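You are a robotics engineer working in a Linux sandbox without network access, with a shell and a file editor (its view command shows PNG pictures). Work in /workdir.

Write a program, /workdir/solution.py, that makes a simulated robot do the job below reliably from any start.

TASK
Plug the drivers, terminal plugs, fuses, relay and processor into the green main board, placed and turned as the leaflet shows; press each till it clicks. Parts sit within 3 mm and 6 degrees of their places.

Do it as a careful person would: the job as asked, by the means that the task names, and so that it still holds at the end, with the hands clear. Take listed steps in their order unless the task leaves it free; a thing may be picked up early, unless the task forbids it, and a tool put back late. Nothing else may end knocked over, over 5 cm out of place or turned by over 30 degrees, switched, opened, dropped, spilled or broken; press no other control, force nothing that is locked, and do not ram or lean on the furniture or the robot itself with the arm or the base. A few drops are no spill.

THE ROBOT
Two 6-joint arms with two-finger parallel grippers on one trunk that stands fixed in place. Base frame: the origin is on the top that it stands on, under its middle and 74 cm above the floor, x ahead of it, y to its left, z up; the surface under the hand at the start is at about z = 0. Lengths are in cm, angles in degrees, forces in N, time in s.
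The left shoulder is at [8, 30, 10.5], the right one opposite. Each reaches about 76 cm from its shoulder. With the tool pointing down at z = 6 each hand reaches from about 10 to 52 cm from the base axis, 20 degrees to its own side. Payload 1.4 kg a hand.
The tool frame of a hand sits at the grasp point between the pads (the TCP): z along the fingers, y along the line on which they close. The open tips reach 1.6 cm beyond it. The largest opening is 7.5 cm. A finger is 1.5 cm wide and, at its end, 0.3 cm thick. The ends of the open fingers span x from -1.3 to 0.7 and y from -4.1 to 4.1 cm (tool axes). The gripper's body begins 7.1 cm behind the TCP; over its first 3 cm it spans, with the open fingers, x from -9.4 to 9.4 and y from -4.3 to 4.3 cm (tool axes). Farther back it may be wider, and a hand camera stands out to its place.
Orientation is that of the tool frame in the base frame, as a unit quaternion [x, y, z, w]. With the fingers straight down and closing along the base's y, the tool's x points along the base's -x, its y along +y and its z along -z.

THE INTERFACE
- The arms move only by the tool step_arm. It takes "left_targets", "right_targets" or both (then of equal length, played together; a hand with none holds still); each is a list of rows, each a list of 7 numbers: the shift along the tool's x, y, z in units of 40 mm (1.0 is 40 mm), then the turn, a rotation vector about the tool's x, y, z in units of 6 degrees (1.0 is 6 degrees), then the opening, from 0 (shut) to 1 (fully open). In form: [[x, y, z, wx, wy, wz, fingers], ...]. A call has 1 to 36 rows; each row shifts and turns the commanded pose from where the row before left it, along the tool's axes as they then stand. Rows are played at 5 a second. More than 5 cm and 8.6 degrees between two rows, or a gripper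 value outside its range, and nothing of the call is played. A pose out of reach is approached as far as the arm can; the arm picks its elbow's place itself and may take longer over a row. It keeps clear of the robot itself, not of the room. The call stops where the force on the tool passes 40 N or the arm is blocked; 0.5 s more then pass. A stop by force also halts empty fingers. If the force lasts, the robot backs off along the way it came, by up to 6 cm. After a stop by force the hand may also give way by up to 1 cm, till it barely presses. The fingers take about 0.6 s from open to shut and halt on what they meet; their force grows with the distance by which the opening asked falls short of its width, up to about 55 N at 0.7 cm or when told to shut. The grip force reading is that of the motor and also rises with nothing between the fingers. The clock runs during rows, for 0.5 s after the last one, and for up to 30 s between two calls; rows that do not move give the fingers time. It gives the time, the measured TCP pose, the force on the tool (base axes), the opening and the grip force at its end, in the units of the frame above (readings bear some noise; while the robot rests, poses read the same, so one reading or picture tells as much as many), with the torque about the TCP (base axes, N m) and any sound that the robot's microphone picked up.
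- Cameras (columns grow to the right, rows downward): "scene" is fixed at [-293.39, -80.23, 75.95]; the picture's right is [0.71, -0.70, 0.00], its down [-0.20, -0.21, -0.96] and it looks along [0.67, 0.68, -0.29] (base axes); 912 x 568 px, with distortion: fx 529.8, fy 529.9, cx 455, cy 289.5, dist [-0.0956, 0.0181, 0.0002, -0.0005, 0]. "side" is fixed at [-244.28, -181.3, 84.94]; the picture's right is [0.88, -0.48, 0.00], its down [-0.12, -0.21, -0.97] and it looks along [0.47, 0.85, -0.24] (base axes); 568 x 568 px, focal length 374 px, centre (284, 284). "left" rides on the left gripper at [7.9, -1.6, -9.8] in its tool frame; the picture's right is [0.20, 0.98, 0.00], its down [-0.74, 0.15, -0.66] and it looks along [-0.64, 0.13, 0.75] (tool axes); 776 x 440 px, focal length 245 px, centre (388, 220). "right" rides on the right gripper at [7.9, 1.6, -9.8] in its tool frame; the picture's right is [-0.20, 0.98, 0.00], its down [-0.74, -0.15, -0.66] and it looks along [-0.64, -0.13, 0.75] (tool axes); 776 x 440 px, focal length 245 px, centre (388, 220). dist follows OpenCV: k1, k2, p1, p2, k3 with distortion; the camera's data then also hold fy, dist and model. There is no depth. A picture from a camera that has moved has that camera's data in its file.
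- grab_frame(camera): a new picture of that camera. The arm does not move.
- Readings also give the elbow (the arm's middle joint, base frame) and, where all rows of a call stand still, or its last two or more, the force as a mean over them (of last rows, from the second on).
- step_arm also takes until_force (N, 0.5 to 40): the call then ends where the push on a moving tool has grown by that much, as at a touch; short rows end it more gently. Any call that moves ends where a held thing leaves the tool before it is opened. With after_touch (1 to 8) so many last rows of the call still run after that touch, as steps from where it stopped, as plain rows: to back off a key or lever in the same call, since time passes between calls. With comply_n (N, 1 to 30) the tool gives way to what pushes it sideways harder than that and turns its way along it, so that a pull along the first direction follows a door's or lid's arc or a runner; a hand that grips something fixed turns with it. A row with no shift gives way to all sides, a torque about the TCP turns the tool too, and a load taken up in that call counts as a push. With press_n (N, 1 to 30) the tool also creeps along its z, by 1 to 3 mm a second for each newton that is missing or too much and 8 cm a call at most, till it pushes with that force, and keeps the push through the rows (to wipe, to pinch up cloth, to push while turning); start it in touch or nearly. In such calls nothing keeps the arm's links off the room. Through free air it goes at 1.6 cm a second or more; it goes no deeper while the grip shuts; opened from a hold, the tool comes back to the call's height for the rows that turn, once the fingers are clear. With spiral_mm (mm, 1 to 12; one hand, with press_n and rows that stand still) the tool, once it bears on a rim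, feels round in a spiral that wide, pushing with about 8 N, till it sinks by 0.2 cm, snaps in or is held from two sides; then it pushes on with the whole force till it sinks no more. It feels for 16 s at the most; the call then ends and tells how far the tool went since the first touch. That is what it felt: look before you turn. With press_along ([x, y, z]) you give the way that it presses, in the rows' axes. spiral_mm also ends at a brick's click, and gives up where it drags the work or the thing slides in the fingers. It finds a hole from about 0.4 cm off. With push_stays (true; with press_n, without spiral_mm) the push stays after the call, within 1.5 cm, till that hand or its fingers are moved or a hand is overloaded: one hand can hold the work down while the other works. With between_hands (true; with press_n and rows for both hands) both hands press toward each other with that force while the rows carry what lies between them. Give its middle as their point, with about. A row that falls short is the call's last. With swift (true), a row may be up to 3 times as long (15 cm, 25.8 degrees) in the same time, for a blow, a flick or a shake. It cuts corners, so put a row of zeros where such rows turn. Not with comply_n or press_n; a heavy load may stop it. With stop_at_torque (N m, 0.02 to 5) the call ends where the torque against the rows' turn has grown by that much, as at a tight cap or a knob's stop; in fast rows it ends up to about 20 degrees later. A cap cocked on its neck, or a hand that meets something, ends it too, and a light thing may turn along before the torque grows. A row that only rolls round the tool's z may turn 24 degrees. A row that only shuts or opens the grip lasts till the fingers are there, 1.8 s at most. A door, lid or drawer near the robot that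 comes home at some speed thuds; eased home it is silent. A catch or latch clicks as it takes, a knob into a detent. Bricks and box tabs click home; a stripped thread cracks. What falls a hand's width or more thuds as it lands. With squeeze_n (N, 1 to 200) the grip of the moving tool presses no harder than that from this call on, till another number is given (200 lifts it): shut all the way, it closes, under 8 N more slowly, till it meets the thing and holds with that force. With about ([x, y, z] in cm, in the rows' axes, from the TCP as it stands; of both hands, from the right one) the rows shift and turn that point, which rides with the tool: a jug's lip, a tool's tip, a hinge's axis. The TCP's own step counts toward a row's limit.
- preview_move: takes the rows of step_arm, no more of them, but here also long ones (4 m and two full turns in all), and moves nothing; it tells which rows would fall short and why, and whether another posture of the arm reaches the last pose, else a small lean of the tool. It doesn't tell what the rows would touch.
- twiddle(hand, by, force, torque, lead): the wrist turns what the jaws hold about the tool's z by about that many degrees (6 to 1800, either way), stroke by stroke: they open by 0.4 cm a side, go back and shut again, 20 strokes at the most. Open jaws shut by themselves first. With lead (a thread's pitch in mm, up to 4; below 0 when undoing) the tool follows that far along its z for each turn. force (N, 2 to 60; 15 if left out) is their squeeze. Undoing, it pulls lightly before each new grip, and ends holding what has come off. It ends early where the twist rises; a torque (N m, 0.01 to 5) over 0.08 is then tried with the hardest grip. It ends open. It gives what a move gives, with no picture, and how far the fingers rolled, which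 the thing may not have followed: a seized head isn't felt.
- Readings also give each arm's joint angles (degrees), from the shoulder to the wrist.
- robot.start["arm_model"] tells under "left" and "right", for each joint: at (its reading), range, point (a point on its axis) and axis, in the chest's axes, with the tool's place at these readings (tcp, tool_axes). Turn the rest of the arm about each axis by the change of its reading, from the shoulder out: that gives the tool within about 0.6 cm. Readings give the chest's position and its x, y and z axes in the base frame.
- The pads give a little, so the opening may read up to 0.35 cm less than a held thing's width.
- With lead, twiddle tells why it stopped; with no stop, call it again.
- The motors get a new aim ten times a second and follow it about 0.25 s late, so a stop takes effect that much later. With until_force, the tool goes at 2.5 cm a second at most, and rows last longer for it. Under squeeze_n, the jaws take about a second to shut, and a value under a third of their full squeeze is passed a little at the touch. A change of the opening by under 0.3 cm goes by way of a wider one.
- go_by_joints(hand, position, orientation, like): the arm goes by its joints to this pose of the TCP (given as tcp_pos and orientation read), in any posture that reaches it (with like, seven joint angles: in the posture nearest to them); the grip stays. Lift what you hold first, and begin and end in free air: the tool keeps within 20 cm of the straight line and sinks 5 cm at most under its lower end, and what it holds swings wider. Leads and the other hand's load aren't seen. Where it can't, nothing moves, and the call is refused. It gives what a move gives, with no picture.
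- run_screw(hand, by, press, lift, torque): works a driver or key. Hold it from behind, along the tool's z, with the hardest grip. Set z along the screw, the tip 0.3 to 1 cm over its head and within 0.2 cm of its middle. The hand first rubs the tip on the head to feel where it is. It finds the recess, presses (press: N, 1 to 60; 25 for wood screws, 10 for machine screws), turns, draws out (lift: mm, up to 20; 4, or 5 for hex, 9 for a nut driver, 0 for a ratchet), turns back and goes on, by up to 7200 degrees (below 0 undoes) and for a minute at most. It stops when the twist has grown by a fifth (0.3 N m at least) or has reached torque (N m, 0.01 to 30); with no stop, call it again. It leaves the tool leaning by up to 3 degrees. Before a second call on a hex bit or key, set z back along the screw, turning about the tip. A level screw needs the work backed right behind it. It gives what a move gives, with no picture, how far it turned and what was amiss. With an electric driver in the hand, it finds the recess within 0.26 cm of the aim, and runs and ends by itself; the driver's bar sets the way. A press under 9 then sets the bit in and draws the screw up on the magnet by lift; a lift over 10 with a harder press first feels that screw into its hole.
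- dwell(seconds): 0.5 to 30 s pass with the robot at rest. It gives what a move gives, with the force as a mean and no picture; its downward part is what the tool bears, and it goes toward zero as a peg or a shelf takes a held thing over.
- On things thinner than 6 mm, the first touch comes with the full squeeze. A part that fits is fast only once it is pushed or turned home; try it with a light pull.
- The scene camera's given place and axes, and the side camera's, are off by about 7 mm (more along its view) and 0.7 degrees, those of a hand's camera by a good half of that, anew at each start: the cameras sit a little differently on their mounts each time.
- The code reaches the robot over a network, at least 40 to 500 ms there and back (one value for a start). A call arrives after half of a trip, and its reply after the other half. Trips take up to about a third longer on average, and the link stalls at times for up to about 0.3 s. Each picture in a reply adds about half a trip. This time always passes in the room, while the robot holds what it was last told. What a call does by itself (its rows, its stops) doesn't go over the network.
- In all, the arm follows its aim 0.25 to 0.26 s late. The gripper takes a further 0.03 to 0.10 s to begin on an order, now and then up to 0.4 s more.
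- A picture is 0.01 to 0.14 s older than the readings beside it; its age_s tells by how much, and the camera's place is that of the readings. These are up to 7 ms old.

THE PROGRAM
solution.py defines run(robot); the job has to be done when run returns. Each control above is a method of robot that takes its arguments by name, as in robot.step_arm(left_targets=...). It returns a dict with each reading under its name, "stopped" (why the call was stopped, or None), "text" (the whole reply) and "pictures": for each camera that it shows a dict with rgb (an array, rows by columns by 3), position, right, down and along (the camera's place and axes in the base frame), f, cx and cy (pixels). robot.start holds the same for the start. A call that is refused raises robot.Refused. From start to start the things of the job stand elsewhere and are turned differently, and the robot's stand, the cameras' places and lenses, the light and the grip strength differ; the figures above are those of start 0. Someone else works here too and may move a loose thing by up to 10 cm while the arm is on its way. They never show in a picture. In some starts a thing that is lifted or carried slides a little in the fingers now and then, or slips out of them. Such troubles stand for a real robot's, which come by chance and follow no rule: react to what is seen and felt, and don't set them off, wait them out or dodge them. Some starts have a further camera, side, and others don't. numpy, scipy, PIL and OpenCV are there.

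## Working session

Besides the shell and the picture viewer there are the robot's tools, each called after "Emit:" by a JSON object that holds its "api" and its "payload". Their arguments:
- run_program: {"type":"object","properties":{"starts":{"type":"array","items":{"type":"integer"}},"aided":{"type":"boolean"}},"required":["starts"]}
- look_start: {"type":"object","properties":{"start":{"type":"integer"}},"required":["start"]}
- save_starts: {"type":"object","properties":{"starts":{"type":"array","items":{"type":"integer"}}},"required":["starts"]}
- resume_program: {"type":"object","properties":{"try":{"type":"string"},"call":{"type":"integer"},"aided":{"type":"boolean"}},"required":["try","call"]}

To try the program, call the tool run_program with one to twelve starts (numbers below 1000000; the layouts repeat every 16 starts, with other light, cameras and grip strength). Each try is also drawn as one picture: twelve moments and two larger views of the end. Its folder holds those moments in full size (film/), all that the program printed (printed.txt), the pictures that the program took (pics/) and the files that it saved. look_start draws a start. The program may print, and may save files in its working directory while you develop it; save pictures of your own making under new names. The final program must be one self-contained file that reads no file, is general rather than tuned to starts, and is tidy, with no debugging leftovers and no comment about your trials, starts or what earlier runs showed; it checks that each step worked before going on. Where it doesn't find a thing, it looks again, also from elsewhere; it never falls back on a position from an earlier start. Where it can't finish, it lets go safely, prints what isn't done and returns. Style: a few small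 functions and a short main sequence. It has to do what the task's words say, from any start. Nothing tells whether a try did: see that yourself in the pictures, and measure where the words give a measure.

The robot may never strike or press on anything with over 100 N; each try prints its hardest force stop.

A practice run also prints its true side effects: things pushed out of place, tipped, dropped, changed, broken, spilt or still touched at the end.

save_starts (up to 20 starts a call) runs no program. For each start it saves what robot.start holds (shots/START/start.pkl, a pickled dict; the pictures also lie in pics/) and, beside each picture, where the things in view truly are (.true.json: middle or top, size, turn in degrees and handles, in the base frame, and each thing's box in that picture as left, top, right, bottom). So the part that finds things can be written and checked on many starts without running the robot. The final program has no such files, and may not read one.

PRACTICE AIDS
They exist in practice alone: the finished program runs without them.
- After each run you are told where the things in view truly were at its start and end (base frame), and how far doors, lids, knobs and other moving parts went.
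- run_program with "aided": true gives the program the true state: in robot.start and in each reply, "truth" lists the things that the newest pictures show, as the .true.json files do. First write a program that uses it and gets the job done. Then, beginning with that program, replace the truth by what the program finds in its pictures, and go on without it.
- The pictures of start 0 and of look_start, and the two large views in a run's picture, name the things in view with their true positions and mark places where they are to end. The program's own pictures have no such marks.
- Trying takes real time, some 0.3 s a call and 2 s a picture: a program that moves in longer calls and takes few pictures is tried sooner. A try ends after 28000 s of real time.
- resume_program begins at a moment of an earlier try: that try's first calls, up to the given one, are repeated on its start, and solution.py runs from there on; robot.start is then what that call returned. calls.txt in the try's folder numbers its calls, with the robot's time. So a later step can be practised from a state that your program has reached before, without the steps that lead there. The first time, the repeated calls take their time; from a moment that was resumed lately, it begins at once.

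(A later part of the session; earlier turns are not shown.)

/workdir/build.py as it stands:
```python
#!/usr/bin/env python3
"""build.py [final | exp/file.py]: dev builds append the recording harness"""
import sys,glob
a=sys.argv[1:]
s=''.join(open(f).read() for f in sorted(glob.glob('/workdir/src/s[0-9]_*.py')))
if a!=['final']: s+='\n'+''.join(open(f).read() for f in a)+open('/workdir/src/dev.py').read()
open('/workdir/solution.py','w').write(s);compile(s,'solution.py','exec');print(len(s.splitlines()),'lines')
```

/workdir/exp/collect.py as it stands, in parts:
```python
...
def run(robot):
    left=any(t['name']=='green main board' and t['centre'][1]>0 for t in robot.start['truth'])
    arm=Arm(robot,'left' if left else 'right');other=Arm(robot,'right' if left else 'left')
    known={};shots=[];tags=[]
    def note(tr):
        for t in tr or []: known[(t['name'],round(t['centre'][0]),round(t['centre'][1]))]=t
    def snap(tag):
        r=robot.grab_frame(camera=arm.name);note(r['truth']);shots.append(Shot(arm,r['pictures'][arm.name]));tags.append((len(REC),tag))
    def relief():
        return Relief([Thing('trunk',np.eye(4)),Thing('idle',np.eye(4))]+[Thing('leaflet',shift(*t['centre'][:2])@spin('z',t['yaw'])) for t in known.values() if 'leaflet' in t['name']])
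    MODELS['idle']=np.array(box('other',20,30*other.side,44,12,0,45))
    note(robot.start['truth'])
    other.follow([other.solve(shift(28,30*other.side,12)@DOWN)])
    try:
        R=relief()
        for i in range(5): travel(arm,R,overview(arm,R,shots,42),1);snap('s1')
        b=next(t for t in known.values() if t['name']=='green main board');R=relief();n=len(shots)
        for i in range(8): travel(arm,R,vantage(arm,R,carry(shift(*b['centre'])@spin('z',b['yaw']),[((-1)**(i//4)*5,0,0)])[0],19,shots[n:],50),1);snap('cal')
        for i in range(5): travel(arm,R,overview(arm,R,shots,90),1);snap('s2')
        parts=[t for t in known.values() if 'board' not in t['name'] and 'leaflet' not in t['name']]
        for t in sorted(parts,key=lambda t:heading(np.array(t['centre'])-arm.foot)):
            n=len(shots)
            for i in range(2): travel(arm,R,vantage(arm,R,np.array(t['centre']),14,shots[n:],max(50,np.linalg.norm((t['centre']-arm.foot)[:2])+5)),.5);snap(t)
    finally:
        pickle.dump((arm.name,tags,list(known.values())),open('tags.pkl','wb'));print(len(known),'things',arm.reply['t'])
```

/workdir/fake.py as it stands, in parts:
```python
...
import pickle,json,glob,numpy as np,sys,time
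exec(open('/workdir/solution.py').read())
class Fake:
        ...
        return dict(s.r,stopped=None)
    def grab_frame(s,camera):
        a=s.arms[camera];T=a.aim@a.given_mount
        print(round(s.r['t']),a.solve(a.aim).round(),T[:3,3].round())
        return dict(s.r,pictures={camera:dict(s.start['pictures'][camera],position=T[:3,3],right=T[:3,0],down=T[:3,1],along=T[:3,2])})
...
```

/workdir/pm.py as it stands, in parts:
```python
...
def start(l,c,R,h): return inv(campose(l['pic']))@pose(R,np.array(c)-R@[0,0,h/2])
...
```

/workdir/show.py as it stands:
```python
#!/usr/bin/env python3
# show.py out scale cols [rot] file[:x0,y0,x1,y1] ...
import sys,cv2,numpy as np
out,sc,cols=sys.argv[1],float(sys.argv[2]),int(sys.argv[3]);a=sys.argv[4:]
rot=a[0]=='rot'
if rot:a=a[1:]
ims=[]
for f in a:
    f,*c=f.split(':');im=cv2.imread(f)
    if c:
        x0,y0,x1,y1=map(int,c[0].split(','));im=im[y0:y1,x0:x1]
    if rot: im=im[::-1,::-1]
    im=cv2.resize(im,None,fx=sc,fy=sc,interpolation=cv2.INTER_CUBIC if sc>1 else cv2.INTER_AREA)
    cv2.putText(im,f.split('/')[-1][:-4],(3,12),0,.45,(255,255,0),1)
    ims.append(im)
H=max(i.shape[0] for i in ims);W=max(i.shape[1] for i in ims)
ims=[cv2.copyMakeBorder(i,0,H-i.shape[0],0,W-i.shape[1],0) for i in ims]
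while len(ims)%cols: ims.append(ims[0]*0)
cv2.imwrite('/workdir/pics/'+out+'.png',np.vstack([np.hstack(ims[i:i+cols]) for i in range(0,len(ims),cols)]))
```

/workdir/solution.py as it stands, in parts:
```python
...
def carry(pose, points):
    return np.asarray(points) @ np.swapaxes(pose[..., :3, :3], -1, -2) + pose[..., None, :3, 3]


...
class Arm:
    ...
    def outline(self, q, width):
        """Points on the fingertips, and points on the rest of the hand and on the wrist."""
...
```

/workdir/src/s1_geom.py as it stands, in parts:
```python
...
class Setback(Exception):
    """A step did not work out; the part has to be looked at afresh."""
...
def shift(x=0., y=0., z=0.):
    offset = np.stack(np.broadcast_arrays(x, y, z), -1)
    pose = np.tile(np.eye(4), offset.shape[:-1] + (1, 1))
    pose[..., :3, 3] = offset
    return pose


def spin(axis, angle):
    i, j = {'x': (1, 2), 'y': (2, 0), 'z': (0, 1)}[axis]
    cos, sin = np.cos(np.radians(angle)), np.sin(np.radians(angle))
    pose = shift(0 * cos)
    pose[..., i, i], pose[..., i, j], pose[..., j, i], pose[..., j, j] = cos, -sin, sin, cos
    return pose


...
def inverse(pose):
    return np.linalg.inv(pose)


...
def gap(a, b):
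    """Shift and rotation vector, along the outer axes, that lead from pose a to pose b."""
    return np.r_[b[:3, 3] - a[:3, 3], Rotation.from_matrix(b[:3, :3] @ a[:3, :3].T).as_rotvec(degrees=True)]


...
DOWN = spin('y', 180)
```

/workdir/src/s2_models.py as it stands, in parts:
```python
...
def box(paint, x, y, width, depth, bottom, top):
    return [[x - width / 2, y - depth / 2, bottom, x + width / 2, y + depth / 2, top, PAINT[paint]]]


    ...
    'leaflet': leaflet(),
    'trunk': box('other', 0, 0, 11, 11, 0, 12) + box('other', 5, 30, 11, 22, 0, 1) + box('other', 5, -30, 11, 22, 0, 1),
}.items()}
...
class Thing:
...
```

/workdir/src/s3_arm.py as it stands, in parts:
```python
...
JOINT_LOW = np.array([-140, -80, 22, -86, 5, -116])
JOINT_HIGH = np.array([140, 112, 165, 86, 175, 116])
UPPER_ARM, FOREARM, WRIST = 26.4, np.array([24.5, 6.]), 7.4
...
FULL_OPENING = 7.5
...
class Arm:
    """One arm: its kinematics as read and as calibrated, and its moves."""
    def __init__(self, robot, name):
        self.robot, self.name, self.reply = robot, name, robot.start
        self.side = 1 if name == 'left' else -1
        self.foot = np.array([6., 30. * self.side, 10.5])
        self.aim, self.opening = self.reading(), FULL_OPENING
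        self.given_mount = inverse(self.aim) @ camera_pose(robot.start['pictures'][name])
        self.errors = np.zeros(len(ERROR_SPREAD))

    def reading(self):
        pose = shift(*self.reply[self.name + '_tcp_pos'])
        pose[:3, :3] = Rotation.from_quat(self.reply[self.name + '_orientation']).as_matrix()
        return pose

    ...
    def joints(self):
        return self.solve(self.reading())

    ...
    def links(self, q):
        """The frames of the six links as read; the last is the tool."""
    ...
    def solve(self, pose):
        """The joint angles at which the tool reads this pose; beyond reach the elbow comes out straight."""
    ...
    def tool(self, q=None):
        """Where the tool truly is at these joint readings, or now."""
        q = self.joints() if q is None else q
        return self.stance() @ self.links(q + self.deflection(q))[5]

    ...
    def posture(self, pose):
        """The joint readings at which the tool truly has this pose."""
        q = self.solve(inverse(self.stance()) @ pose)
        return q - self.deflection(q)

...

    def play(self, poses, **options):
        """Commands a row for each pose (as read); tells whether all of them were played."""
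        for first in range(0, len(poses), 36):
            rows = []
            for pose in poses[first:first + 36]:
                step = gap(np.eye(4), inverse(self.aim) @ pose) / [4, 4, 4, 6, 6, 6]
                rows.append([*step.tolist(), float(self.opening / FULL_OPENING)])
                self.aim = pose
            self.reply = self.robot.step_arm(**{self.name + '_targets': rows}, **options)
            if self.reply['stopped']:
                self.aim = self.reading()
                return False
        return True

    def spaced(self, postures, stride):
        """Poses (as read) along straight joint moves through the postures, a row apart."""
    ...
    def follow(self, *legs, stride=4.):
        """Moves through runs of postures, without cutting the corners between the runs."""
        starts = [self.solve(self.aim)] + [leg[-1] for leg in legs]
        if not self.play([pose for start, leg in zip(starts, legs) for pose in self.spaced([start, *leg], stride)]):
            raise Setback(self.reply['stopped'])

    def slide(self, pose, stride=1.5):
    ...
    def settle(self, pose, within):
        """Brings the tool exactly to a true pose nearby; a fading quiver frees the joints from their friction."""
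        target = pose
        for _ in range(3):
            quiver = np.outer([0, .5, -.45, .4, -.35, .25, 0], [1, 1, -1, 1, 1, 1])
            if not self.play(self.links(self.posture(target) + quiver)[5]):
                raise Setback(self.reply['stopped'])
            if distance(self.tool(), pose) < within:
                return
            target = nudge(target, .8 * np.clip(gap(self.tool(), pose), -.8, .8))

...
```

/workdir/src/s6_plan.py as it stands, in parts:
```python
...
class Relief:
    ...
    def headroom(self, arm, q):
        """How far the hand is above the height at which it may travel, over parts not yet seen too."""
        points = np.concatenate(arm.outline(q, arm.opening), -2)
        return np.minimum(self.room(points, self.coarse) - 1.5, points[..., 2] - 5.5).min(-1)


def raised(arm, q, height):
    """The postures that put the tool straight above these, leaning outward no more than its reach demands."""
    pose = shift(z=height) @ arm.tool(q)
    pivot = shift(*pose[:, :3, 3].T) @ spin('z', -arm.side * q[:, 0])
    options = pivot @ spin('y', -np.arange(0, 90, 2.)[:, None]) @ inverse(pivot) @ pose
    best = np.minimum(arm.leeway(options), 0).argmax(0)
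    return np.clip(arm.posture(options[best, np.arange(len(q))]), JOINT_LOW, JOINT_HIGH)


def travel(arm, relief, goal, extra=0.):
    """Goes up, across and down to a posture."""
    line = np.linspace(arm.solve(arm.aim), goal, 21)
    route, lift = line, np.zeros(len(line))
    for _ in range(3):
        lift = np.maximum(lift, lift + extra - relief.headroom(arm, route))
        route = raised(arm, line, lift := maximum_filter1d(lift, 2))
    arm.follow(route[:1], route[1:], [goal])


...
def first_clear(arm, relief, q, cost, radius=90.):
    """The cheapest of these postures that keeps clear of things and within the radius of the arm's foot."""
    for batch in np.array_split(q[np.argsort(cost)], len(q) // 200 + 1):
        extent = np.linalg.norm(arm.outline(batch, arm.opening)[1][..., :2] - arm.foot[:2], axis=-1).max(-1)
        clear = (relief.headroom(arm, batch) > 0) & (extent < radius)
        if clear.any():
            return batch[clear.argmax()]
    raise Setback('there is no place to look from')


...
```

View /workdir/runs/008_start4/film.png

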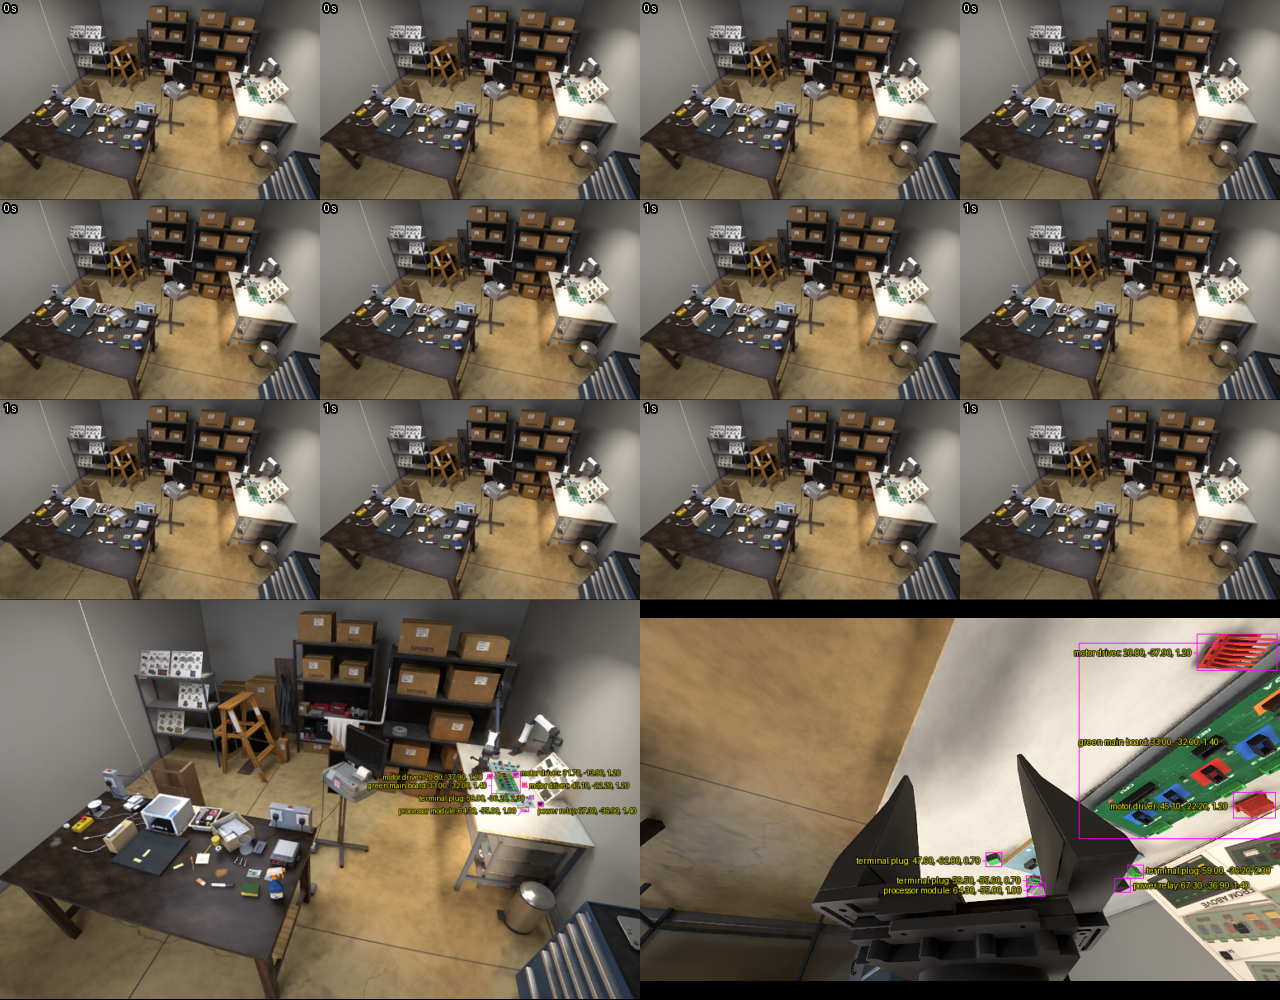

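```bash
cd /workdir && cat > exp/p5.py <<'E'

def run(robot):
    out=[];rng=np.random.default_rng(1)
    for name in('left','right'):
        arm=Arm(robot,name)
        q=rng.uniform(JOINT_LOW,JOINT_HIGH,(400000,6));q[:,0]=rng.uniform(-60,125,len(q))
        T=arm.links(q)[5];r=np.linalg.norm(T[:,:2,3]-arm.foot[:2],axis=1)
        ok=(T[:,2,3]>1)&(T[:,2,3]<16)&(T[:,2,2]<-.5)&(T[:,0,3]>3)
        near=np.linalg.norm(T[:,:2,3],axis=1)<12
        Q=np.vstack([q[ok&(r<15)][:170],q[ok&near][:90],q[ok&(r>25)&(np.abs(q[:,3])>65)][:60]])
        for g in Q:
            line=np.linspace(arm.joints(),g,37);line=line[0]+(g-line[0])*np.linspace(0,1,37)[:,None]**.6;P=arm.links(line)[5]
            rows=[[*(gap(np.eye(4),inverse(a)@b)/[4,4,4,6,6,6]).tolist(),1.] for a,b in zip(P,P[1:])]
            try: out.append((name,line,robot.preview_move(**{name+'_targets':rows})))
            except robot.Refused as e: pass
    pickle.dump(out,open('prev.pkl','wb'));print(len(out),out[0][2])
E
./build.py exp/p5.py
```

```text
537 lines
```

Emit:
{"api": "run_program", "payload": {"starts": [0], "aided": true}}

```text
start 0: the program ran to its end; ended at 122 s after 640 calls; force stops 0; side effects: none; picture: runs/009_start0/film.png
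truly, at the start (base frame, cm): green main board middle [39.7, 21.1, 1.4], turned 133.0 degrees; motor driver middle [43.5, 45.5, 1.2], turned -7.0 degrees; motor driver middle [54.9, 29.8, 1.2], turned -103.0 degrees; motor driver middle [45.9, 34.3, 1.2], turned -149.0 degrees; motor driver middle [75.9, 38.9, 1.2], turned -29.0 degrees; motor driver middle [73.5, 32.0, 1.2], turned 137.0 degrees; motor driver middle [71.1, 40.8, 1.1], turned 171.0 degrees; terminal plug middle [16.5, -5.5, 1.3], turned 104.0 degrees; terminal plug middle [60.2, 14.3, 0.7], turned -49.0 degrees; plug-in fuse middle [55.5, 11.6, 0.4], turned 167.0 degrees; plug-in fuse middle [66.2, 35.2, 1.8], turned -55.0 degrees; power relay middle [15.8, 10.0, 2.6], turned 153.0 degrees; processor module middle [12.0, 14.4, 1.0], turned -156.0 degrees; drive unit parts board middle [59.2, 39.1, 1.0], turned -135.0 degrees; drive unit parts board middle [23.1, 3.0, 1.0], turned -135.0 degrees; drive unit leaflet middle [62.1, -2.1, 13.3], turned -133.0 degrees
truly, at the end (base frame, cm): green main board middle [39.7, 21.1, 1.4], turned 133.0 degrees; motor driver middle [43.5, 45.5, 1.2], turned -7.0 degrees; motor driver middle [54.9, 29.8, 1.2], turned -103.0 degrees; motor driver middle [45.9, 34.3, 1.2], turned -149.0 degrees; motor driver middle [75.9, 38.9, 1.2], turned -29.0 degrees; motor driver middle [73.5, 32.0, 1.2], turned 137.0 degrees; motor driver middle [71.1, 40.8, 1.1], turned 171.0 degrees; terminal plug middle [16.5, -5.5, 1.3], turned 104.0 degrees; terminal plug middle [60.2, 14.3, 0.7], turned -49.0 degrees; plug-in fuse middle [55.5, 11.6, 0.4], turned 167.0 degrees; plug-in fuse middle [66.2, 35.2, 1.8], turned -55.0 degrees; power relay middle [15.8, 10.0, 2.6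], turned 153.0 degrees; processor module middle [12.0, 14.4, 1.0], turned -156.0 degrees; drive unit parts board middle [59.2, 39.1, 1.0], turned -135.0 degrees; drive unit parts board middle [23.1, 3.0, 1.0], turned -135.0 degrees; drive unit leaflet middle [62.1, -2.1, 13.3], turned -133.0 degrees
hort by 0.8 cm and 5.0 degrees; no clear posture reaches the last pose from here)", 'left hand would fall short': "row 24, 25, 26, 27, 28, 29, 30, 31, 32, 33, 34, 35, 36 (row 24: the arm would meet the robot's body; short by 0.8 cm and 5.0 degrees; no clear posture reaches the last pose from here)", 'truth': [{'name': 'green main board', 'centre': [39.7, 21.1, 1.4], 'size': [30.0, 18.0, 2.7], 'yaw': 133.0, 'tilt': 0, 'foot_top_z': [0.0, 2.7]}, {'name': 'motor driver', 'centre': [43.5, 45.5, 1.2], 'size': [2.4, 3.6, 2.4], 'yaw': -7.0, 'tilt': 0, 'foot_top_z': [0.0, 2.5]}, {'name': 'motor driver', 'centre': [54.9, 29.8, 1.2], 'size': [2.4, 3.6, 2.4], 'yaw': -103.0, 'tilt': 0, 'foot_top_z': [0.0, 2.5]}, {'name': 'motor driver', 'centre': [45.9, 34.3, 1.2], 'size': [2.4, 3.6, 2.4], 'yaw': -149.0, 'tilt': 0, 'foot_top_z': [0.0, 2.5]}, {'name': 'motor driver', 'centre': [75.9, 38.9, 1.2], 'size': [2.4, 3.6, 2.4], 'yaw': -29.0, 'tilt': 0, 'foot_top_z': [0.0, 2.5]}, {'name': 'motor driver', 'centre': [73.5, 32.0, 1.2], 'size': [2.4, 3.6, 2.4], 'yaw': 137.0, 'tilt': 0, 'foot_top_z': [0.0, 2.5]}, {'name': 'motor driver', 'centre': [71.1, 40.8, 1.1], 'size': [2.4, 3.6, 2.4], 'yaw': 171.0, 'tilt': 37, 'foot_top_z': [-0.6, 2.8]}, {'name': 'terminal plug', 'centre': [16.5, -5.5, 1.3], 'size': [2.2, 1.4, 2.6], 'yaw': 104.0, 'tilt': 0, 'foot_top_z': [0.0, 2.6]}, {'name': 'terminal plug', 'centre': [60.2, 14.3, 0.7], 'size': [2.2, 1.4, 2.6], 'yaw': -49.0, 'tilt': 90, 'foot_top_z': [0.0, 1.4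]}, {'name': 'plug-in fuse', 'centre': [55.5, 11.6, 0.4], 'size': [2.9, 0.9, 2.9], 'yaw': 167.0, 'tilt': 90, 'foot_top_z': [0.0, 0.9]}, {'name': 'plug-in fuse', 'centre': [66.2, 35.2, 1.8], 'size': [2.9, 0.9, 2.9], 'yaw': -55.0, 'tilt': 105, 'foot_top_z': [1.0, 2.6]}, {'name': 'power relay', 'centre': [15.8, 10.0, 2.6], 'size': [2.8, 2.8, 3.2], 'yaw': 153.0, 'tilt': 0, 'foot_top_z': [1.0, 4.3]}, {'name': 'processor module', 'centre': [12.0, 14.4, 1.0], 'size': [5.2, 3.4, 2.0], 'yaw': -156.0, 'tilt': 0, 'foot_top_z': [0.0, 2.1]}, {'name': 'drive unit parts board', 'centre': [59.2, 39.1, 1.0], 'size': [15.0, 25.0, 1.9], 'yaw': -135.0, 'tilt': 0, 'foot_top_z': [0.0, 1.9]}, {'name': 'drive unit parts board', 'centre': [23.1, 3.0, 1.0], 'size': [15.0, 25.0, 1.9], 'yaw': -135.0, 'tilt': 0, 'foot_top_z': [0.0, 1.9]}, {'name': 'drive unit leaflet', 'centre': [62.1, -2.1, 13.3], 'size': [42.0, 19.3, 26.5], 'yaw': -133.0, 'tilt': 0, 'foot_top_z': [0.0, 26.5]}], 'pictures': {}}
real 344 s, cpu 5 s
```

```bash
cd /workdir && cat > lib.py <<'E'
import glob,pickle,time,sys,json,re,os
exec(compile(''.join(open(f).read() for f in sorted(glob.glob('/workdir/src/s[0-9]_*.py'))),'/workdir/solution.py','exec'))
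np.set_printoptions(precision=2,suppress=True,linewidth=200)
from types import SimpleNamespace as NS
def log(*a): print(*[np.round(x,2) if isinstance(x,(float,np.floating)) else x for x in a])
def mkarm(name,s=0): return Arm(NS(start=pickle.load(open(f'/workdir/shots/{s}/start.pkl','rb'))),name)
def sub(p,a,b):
    s=open(p).read();assert s.count(a)==1,(p,a,s.count(a));open(p,'w').write(s.replace(a,b))
E
cat > t.py <<'E'
from lib import *
from collections import Counter
P=pickle.load(open('runs/009_start0/prev.pkl','rb'));A={h:mkarm(h) for h in('left','right')}
C=Counter();good=[];bad=[]
for h,line,r in P:
    m=re.search(r'\(row (\d+): ([^;]*);',r['text'])
    C[m and m[2]]+=1;n=int(m[1]) if m else 39
    good+=[(h,q) for q in line[max(1,n-8):max(1,n-2)]]
    if m and 'body' in m[2]: bad.append((h,line[n],r['text'][m.end():][:36]))
    elif m and C[m[2]]<4: print(h,line[n],r['text'][m.start():])
print(C)
def feats(h,q):
    a=A[h];p=np.vstack(a.outline(q,7.5));L=a.links(q)
    u=carry(inverse(L[1]),p);up=np.linalg.norm(u-np.clip(u*[0,0,1],0,26),axis=1).min()
    u=p-[*a.foot[:2],0];base=np.linalg.norm(u-np.clip(u*[0,0,1],0,10.5),axis=1).min()
    mast=np.linalg.norm(p-np.clip(p*[0,0,1],0,10.5),axis=1).min()
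    u=carry(inverse(L[2]),p)-[0,0,6];fore=np.linalg.norm(u-np.clip(u*[1,0,0],0,18),axis=1).min()
    return up,base,mast,fore,np.linalg.norm(p[:,:2],axis=1).min()
G=np.array([feats(*g) for g in good]);B=np.array([feats(*b[:2]) for b in bad])
print(np.percentile(G,[0,1,5,20],axis=0))
for k in range(4):
    o=np.delete(B[:,:4]-[7,7,9,6],k,1).min(1)>0;print(k,o.sum(),np.sort(B[o,k])[::-1][:25])
for i in np.argsort(-(B[:,:4]-[5,5,6,4]).min(1))[:25]: print(bad[i][0],bad[i][1].round(),B[i],bad[i][2])
pickle.dump((good,bad),open('/tmp/gb.pkl','wb'))
E
python3 t.py
```

```text
left [ 83.81  49.48  55.77  70.49 111.19 -25.69] (row 26: the arm would meet the other arm; short by 0.7 cm and 1.0 degrees; no clear posture reaches the last pose from here)
right [ 78.16  51.53  54.37  66.32 112.4   37.74] (row 33: the arm would meet the other arm; short by 0.3 cm and 0.0 degrees; no clear posture reaches the last pose from here; it does with the tool turned by [10.0, 10.0, 5.0] degrees about the base axes)
right [ 77.15  49.93  49.96  67.09 124.19 -35.61] (row 32: the arm would meet the other arm; short by 1.1 cm and 2.0 degrees; no clear posture reaches the last pose from here; it does with the tool turned by [10.0, 6.0, 9.0] degrees about the base axes)
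Counter({"the arm would meet the robot's body": 349, None: 288, 'the arm would meet the other arm': 3})
[[2.59 3.56 1.65 4.58 0.14]
 [3.26 4.94 3.44 4.63 0.93]
 [3.81 6.07 4.66 4.64 2.5 ]
 [5.   7.75 7.67 4.68 6.02]]
0 0 []
1 0 []
2 42 [5.78 5.03 4.84 4.68 4.64 4.58 4.58 4.23 4.11 3.81 3.71 3.66 3.52 3.46 3.45 3.43 3.41 3.35 3.23 3.14 3.1  3.05 2.85 2.84 2.77]
3 0 []
right [ 45. -46. 159.  46.  40.  97.] [7.5  7.71 8.73 5.67 8.66]  short by 0.6 cm and 2.0 degrees; no
right [ 82. -62. 160.  48.  93. 106.] [6.68 6.67 9.84 5.6  9.84]  short by 0.5 cm and 1.0 degrees; no
right [109.  21.  79.  70. 143.  83.] [22.61 32.23  7.8   4.86  1.83]  short by 1.3 cm and 2.0 degrees; no
left [-47.   2. 137.  71. 130.  83.] [ 5.92  7.68 38.23  4.85 38.23]  short by 0.9 cm and 3.0 degrees; no
left [ 54.  27. 126.  73.  85. -31.] [ 6.55  7.91 12.23  4.8  12.23]  short by 0.9 cm and 3.0 degrees; no
right [ 93. -18. 134.  73. 112.  99.] [6.67 8.53 7.45 4.79 2.51]  short by 0.4 cm and 1.0 degrees; no
left [ 64.  17. 125.  77.  64. -55.] [ 8.55 11.22  8.63  4.72  8.38]  short by 0.5 cm and 2.0 degrees; no
right [ 66. -10. 135.  77. 108.  40.] [ 6.53  7.9  15.42  4.72 14.28]  short by 0.5 cm and 1.0 degrees; no
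left [-47.   6. 135.  70.  92. -45.] [ 5.67  6.62 36.51  4.86 36.51]  short by 0.8 cm and 1.0 degrees; no
right [ 70.  18. 124.  74.  89. -16.] [ 5.46 10.78  7.45  4.77  7.45]  short by 0.5 cm and 2.0 degrees; no
left [ 47.  15. 129.  73.  90. -27.] [ 5.44  7.85 15.03  4.79 15.03]  short by 0.3 cm and 1.0 degrees; no
right [-14. -21. 144.  69. 105.  34.] [ 5.33  6.48 24.92  4.89 24.79]  short by 0.5 cm and 1.0 degrees; no
left [ 78. -28. 139.  72.  75. -47.] [ 5.33  6.78 11.75  4.82  9.68]  short by 0.4 cm and 2.0 degrees; no
left [ 41. -44. 155.  50.  55. -56.] [ 5.32  5.79 15.64  5.5  15.06]  short by 0.7 cm and 2.0 degrees; no
left [-35. -28. 142.  67. 111.  35.] [ 5.18  6.01 28.57  4.95 28.46]  short by 0.5 cm and 1.0 degrees; no
left [ 88. -45. 154.  28.  83.   3.] [5.11 6.9  6.99 6.46 5.86]  short by 0.6 cm and 2.0 degrees; no
left [ 12. -12. 151.  56.  48.  22.] [ 5.98  5.08 16.93  5.29 16.93]  short by 0.5 cm and 1.0 degrees; no
right [ 68.  16. 123.  78.  99. -12.] [ 5.02  9.73 10.47  4.71 10.47]  short by 0.4 cm and 2.0 degrees; no
right [  9.   3. 150.  53.  48.  21.] [ 6.9   4.85 17.87  5.39 17.87]  short by 0.3 cm and 1.0 degrees; no
left [ 66. -25. 137.  82. 104.  31.] [ 4.85  6.06 16.61  4.65 14.83]  short by 1.0 cm and 2.0 degrees; no
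left [ 77. -30. 145.  59. 101. -28.] [ 4.8   5.61 12.65  5.18 10.08]  short by 0.9 cm and 4.0 degrees; no
left [ 76.  16. 127.  72.  84. -10.] [ 4.79 10.21  6.26  4.8   6.26]  short by 0.5 cm and 1.0 degrees; no
right [ -7.  15. 133.  83.  94. -86.] [ 4.79  6.4  29.83  4.64 29.71]  short by 0.5 cm and 3.0 degrees; no
right [ 84. -26. 142.  17. 102. 105.] [17.15 20.41  5.78  7.    0.59]  short by 0.8 cm and 2.0 degrees; no
right [ 53.  -3. 128.  80.  98.  15.] [ 4.76  9.35 16.47  4.67 16.47]  short by 0.5 cm and 2.0 degrees; no
```

```bash
cd /workdir && cat > t.py <<'E'
from lib import *
good,bad=pickle.load(open('/tmp/gb.pkl','rb'));A={h:mkarm(h) for h in('left','right')}
def feats(h,q):
    a=A[h];p=np.vstack(a.outline(q,7.5));L=a.links(q)
    u=carry(inverse(L[1]),p);up=np.linalg.norm(u-np.clip(u*[0,0,1],0,26),axis=1).min()
    u=p-[*a.foot[:2],0];base=np.linalg.norm(u-np.clip(u*[0,0,1],0,10.5),axis=1).min()
    mast=np.linalg.norm(p-np.clip(p*[0,0,1],0,10.5),axis=1).min()
    beam=np.linalg.norm(p-[0,0,10.5]-np.clip(p*[0,1,0],-30,30),axis=1).min()
    return up,base,mast,beam,p[:,0].min(),p[:,2].min()
G=np.array([feats(*g) for g in good]);B=np.array([feats(*b[:2]) for b in bad])
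print(np.percentile(G,[0,1,5,20],axis=0))
for up,base,mast in[(5,6,5),(6,7,5),(7,8,6),(0,8,6),(0,9,6),(5,8,6),(5,9,6),(7,0,6)]:
    f=lambda F:(F[:,0]>up)&(F[:,1]>base)&(F[:,2]>mast)&(F[:,5]>0)
    print(up,base,mast,f(B).sum(),f(G).mean())
f=lambda F:(F[:,0]>5)&(F[:,1]>7)&(F[:,2]>5)&(F[:,5]>0)
for i in np.nonzero(f(B))[0]: print(bad[i][0],bad[i][1].round(),B[i],A[bad[i][0]].links(bad[i][1])[5][:3,3],bad[i][2])
P=np.vstack([np.vstack(A[h].outline(q,7.5))*[1,A[h].side,1] for h,q in good])
for z in range(0,30,2):
    p=P[(P[:,2]>z)&(P[:,2]<z+2)];print(z,np.sort(np.linalg.norm(p[:,:2],axis=1))[[0,5,20]],np.sort(np.linalg.norm(p[:,:2]-[6,30],axis=1))[[0,5,20]])
E
python3 t.py; ./show.py a 2 2 runs/008_start6/film/00_0s.png:600,80,912,400 runs/008_start1/film/00_0s.png:200,0,700,320
```

```text
[[ 2.59  3.56  1.65  0.18 -9.22 -5.41]
 [ 3.26  4.94  3.44  0.6  -6.6  -3.37]
 [ 3.81  6.07  4.66  1.64 -3.28 -1.01]
 [ 5.    7.75  7.67  4.83  1.74  1.91]]
5 6 5 14 0.65859375
6 7 5 6 0.51484375
7 8 6 1 0.37473958333333335
0 8 6 19 0.5953125
0 9 6 8 0.4890625
5 8 6 4 0.5125
5 9 6 3 0.4432291666666667
7 0 6 2 0.375
left [ 47.  15. 129.  73.  90. -27.] [ 5.44  7.85 15.03  9.56  9.56  0.27] [14.61 23.61  2.95]  short by 0.3 cm and 1.0 degrees; no
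right [ 70.  18. 124.  74.  89. -16.] [ 5.46 10.78  7.45  4.32  4.29  0.67] [ 11.13 -18.39   2.97]  short by 0.5 cm and 2.0 degrees; no
right [ 93. -18. 134.  73. 112.  99.] [ 6.67  8.53  7.45  3.49 -6.28  4.02] [  7.46 -14.59   6.07]  short by 0.4 cm and 1.0 degrees; no
right [ 66. -10. 135.  77. 108.  40.] [ 6.53  7.9  15.42  3.23 -0.06  2.89] [ 11.81 -23.     6.2 ]  short by 0.5 cm and 1.0 degrees; no
right [ 68.  16. 123.  78.  99. -12.] [ 5.02  9.73 10.47  5.96  5.96  3.26] [ 13.89 -20.1    4.87]  short by 0.4 cm and 2.0 degrees; no
right [ 45. -46. 159.  46.  40.  97.] [7.5  7.71 8.73 0.91 0.35 5.58] [ 4.61 -9.4  11.17]  short by 0.6 cm and 2.0 degrees; no
right [ 84. -26. 142.  17. 102. 105.] [17.15 20.41  5.78  3.79 -3.29  8.72] [ 9.11  3.6  12.78]  short by 0.8 cm and 2.0 degrees; no
right [109.  21.  79.  70. 143.  83.] [ 22.61  32.23   7.8    4.99 -12.32  13.56] [ 3.37 10.99 15.86]  short by 1.3 cm and 2.0 degrees; no
right [ 90.  16.  86.  75.  79. -86.] [21.82 27.72  5.59  5.54 -1.29 10.14] [ 7.44  5.26 11.94]  short by 0.4 cm and 1.0 degrees; no
0 [6.21 6.8  7.52] [4.01 4.42 5.01]
2 [5.81 6.46 7.02] [4.42 4.93 5.66]
4 [3.35 4.4  5.84] [3.72 4.73 5.42]
6 [3.16 3.65 4.24] [5.27 5.43 5.85]
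8 [2.22 2.95 3.67] [3.86 5.27 5.94]
10 [1.61 1.89 2.64] [3.56 3.64 4.95]
12 [0.56 1.69 2.26] [3.41 3.58 4.35]
14 [0.23 0.76 1.64] [1.43 2.02 2.9 ]
16 [0.2  0.88 1.86] [0.95 1.25 1.92]
18 [0.48 0.72 1.43] [0.23 0.38 0.91]
20 [0.6  1.04 1.5 ] [0.17 0.47 0.87]
22 [0.49 1.08 2.04] [0.27 0.6  1.05]
24 [0.14 1.25 2.15] [0.21 1.17 1.71]
26 [0.36 1.4  2.22] [0.61 1.96 2.62]
28 [0.16 1.05 2.86] [0.55 0.98 2.46]
```

```bash
cd /workdir && python3 - <<'E'
from lib import sub
sub('src/s3_arm.py','''            if self.reply['stopped']:
                self.aim = self.reading()
                return False
        return True
''','''            if self.reply['stopped'] or 'out of reach' in self.reply['text']:
                self.aim, self.adrift = self.reading(), True
                raise Setback(self.reply['stopped'] or 'the arm fell short')

    def anchor(self):
        """After a call that was cut short, makes the commanded pose known again."""
        if self.adrift:
            self.reply = self.robot.go_by_joints(hand=self.name, position=self.aim[:3, 3].tolist(),
                                                 orientation=Rotation.from_matrix(self.aim[:3, :3]).as_quat().tolist())
            self.adrift = False
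''')
sub('src/s3_arm.py','''"""Commands a row for each pose (as read); tells whether all of them were played."""''','''"""Commands a row for each pose (as read)."""''')
sub('src/s3_arm.py','''        if not self.play([pose for start, leg in zip(starts, legs) for pose in self.spaced([start, *leg], stride)]):
            raise Setback(self.reply['stopped'])
''','''        self.play([pose for start, leg in zip(starts, legs) for pose in self.spaced([start, *leg], stride)])
''')
sub('src/s3_arm.py','''            if not self.play(self.links(self.posture(target) + quiver)[5]):
                raise Setback(self.reply['stopped'])
''','''            self.play(self.links(self.posture(target) + quiver)[5])
''')
sub('src/s3_arm.py',"self.aim, self.opening = self.reading(), FULL_OPENING","self.aim, self.adrift, self.opening = self.reading(), True, FULL_OPENING")
sub('src/s3_arm.py','''    def play(self''','''    def elbow_room(self, q):
        """By how much the hand could come nearer to the arm's own foot and upper arm."""
        points = np.concatenate(self.outline(q, FULL_OPENING), -2)
        by_arm, by_foot = carry(inverse(self.links(q)[1]), points), points - self.foot
        return np.minimum(np.linalg.norm(by_arm - np.clip(by_arm * [0, 0, 1], 0, UPPER_ARM), axis=-1) - 7,
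                          np.linalg.norm(by_foot - np.minimum(by_foot * [0, 0, 1], 0), axis=-1) - 8.5).min(-1)

    def play(self''')
sub('src/s6_plan.py','''def raised(arm, q, height):
    """The postures that put the tool straight above these, leaning outward no more than its reach demands."""
    pose = shift(z=height) @ arm.tool(q)
    pivot = shift(*pose[:, :3, 3].T) @ spin('z', -arm.side * q[:, 0])
''','''def raised(arm, q, height, outward=0.):
    """The postures that put the tool above these, leaning outward no more than its reach demands."""
    turn = spin('z', -arm.side * q[:, 0])
    pose = turn @ shift(outward, 0, height) @ inverse(turn) @ arm.tool(q)
    pivot = shift(*pose[:, :3, 3].T) @ turn
''')
sub('src/s6_plan.py','''    route, lift = line, np.zeros(len(line))
    for _ in range(3):
        lift = np.maximum(lift, lift + extra - relief.headroom(arm, route))
        route = raised(arm, line, lift := maximum_filter1d(lift, 2))
    arm.follow(route[:1], route[1:], [goal])
''','''    route, detour = line, np.zeros((2, len(line)))
    for _ in range(3):
        detour -= np.minimum([relief.headroom(arm, route) - extra, arm.elbow_room(route)], 0)
        route = raised(arm, line, maximum_filter1d(detour[0], 3), detour[1])
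    if arm.adrift:
        arm.follow(route[:1])
        arm.anchor()
    arm.follow(route[:1], route[1:], [goal])
''')
sub('src/s6_plan.py',"& (extent < radius)","& (arm.elbow_room(batch) > 1) & (extent < radius)")
sub('src/s2_models.py',"box('other', 0, 0, 11, 11, 0, 12)","box('other', 0, 0, 8, 8, 0, 16) + box('other', 0, 0, 11, 11, 0, 1)")
sub('exp/collect.py',"other.follow([other.solve(shift(28,30*other.side,12)@DOWN)])","other.follow(raised(other,other.joints()[None],0,min(0,21-np.linalg.norm((other.aim[:3,3]-other.foot)[:2]))))")
sub('exp/collect.py',"Thing('idle',np.eye(4))","Thing('idle',shift(z=-10.5)@other.links(other.joints())[0])")
sub('exp/collect.py',"box('other',20,30*other.side,44,12,0,45)","box('other',14,0,44,12,0,45)")
E
./build.py exp/collect.py; sed -i 's/^    def grab_frame/    def go_by_joints(s,**k): return dict(s.r,stopped=None)\n    def grab_frame/' fake.py; python3 fake.py 6 | tail -4
```

```text
573 lines
152 [ 62.  -1. 124.  32.  47. -54.] [20. -9.  8.]
158 [ 87.  12. 104.  58. 138. 105.] [ 5.  9. 11.]
16 things 157.79999999999964
real 8 s, cpu 9 s
```

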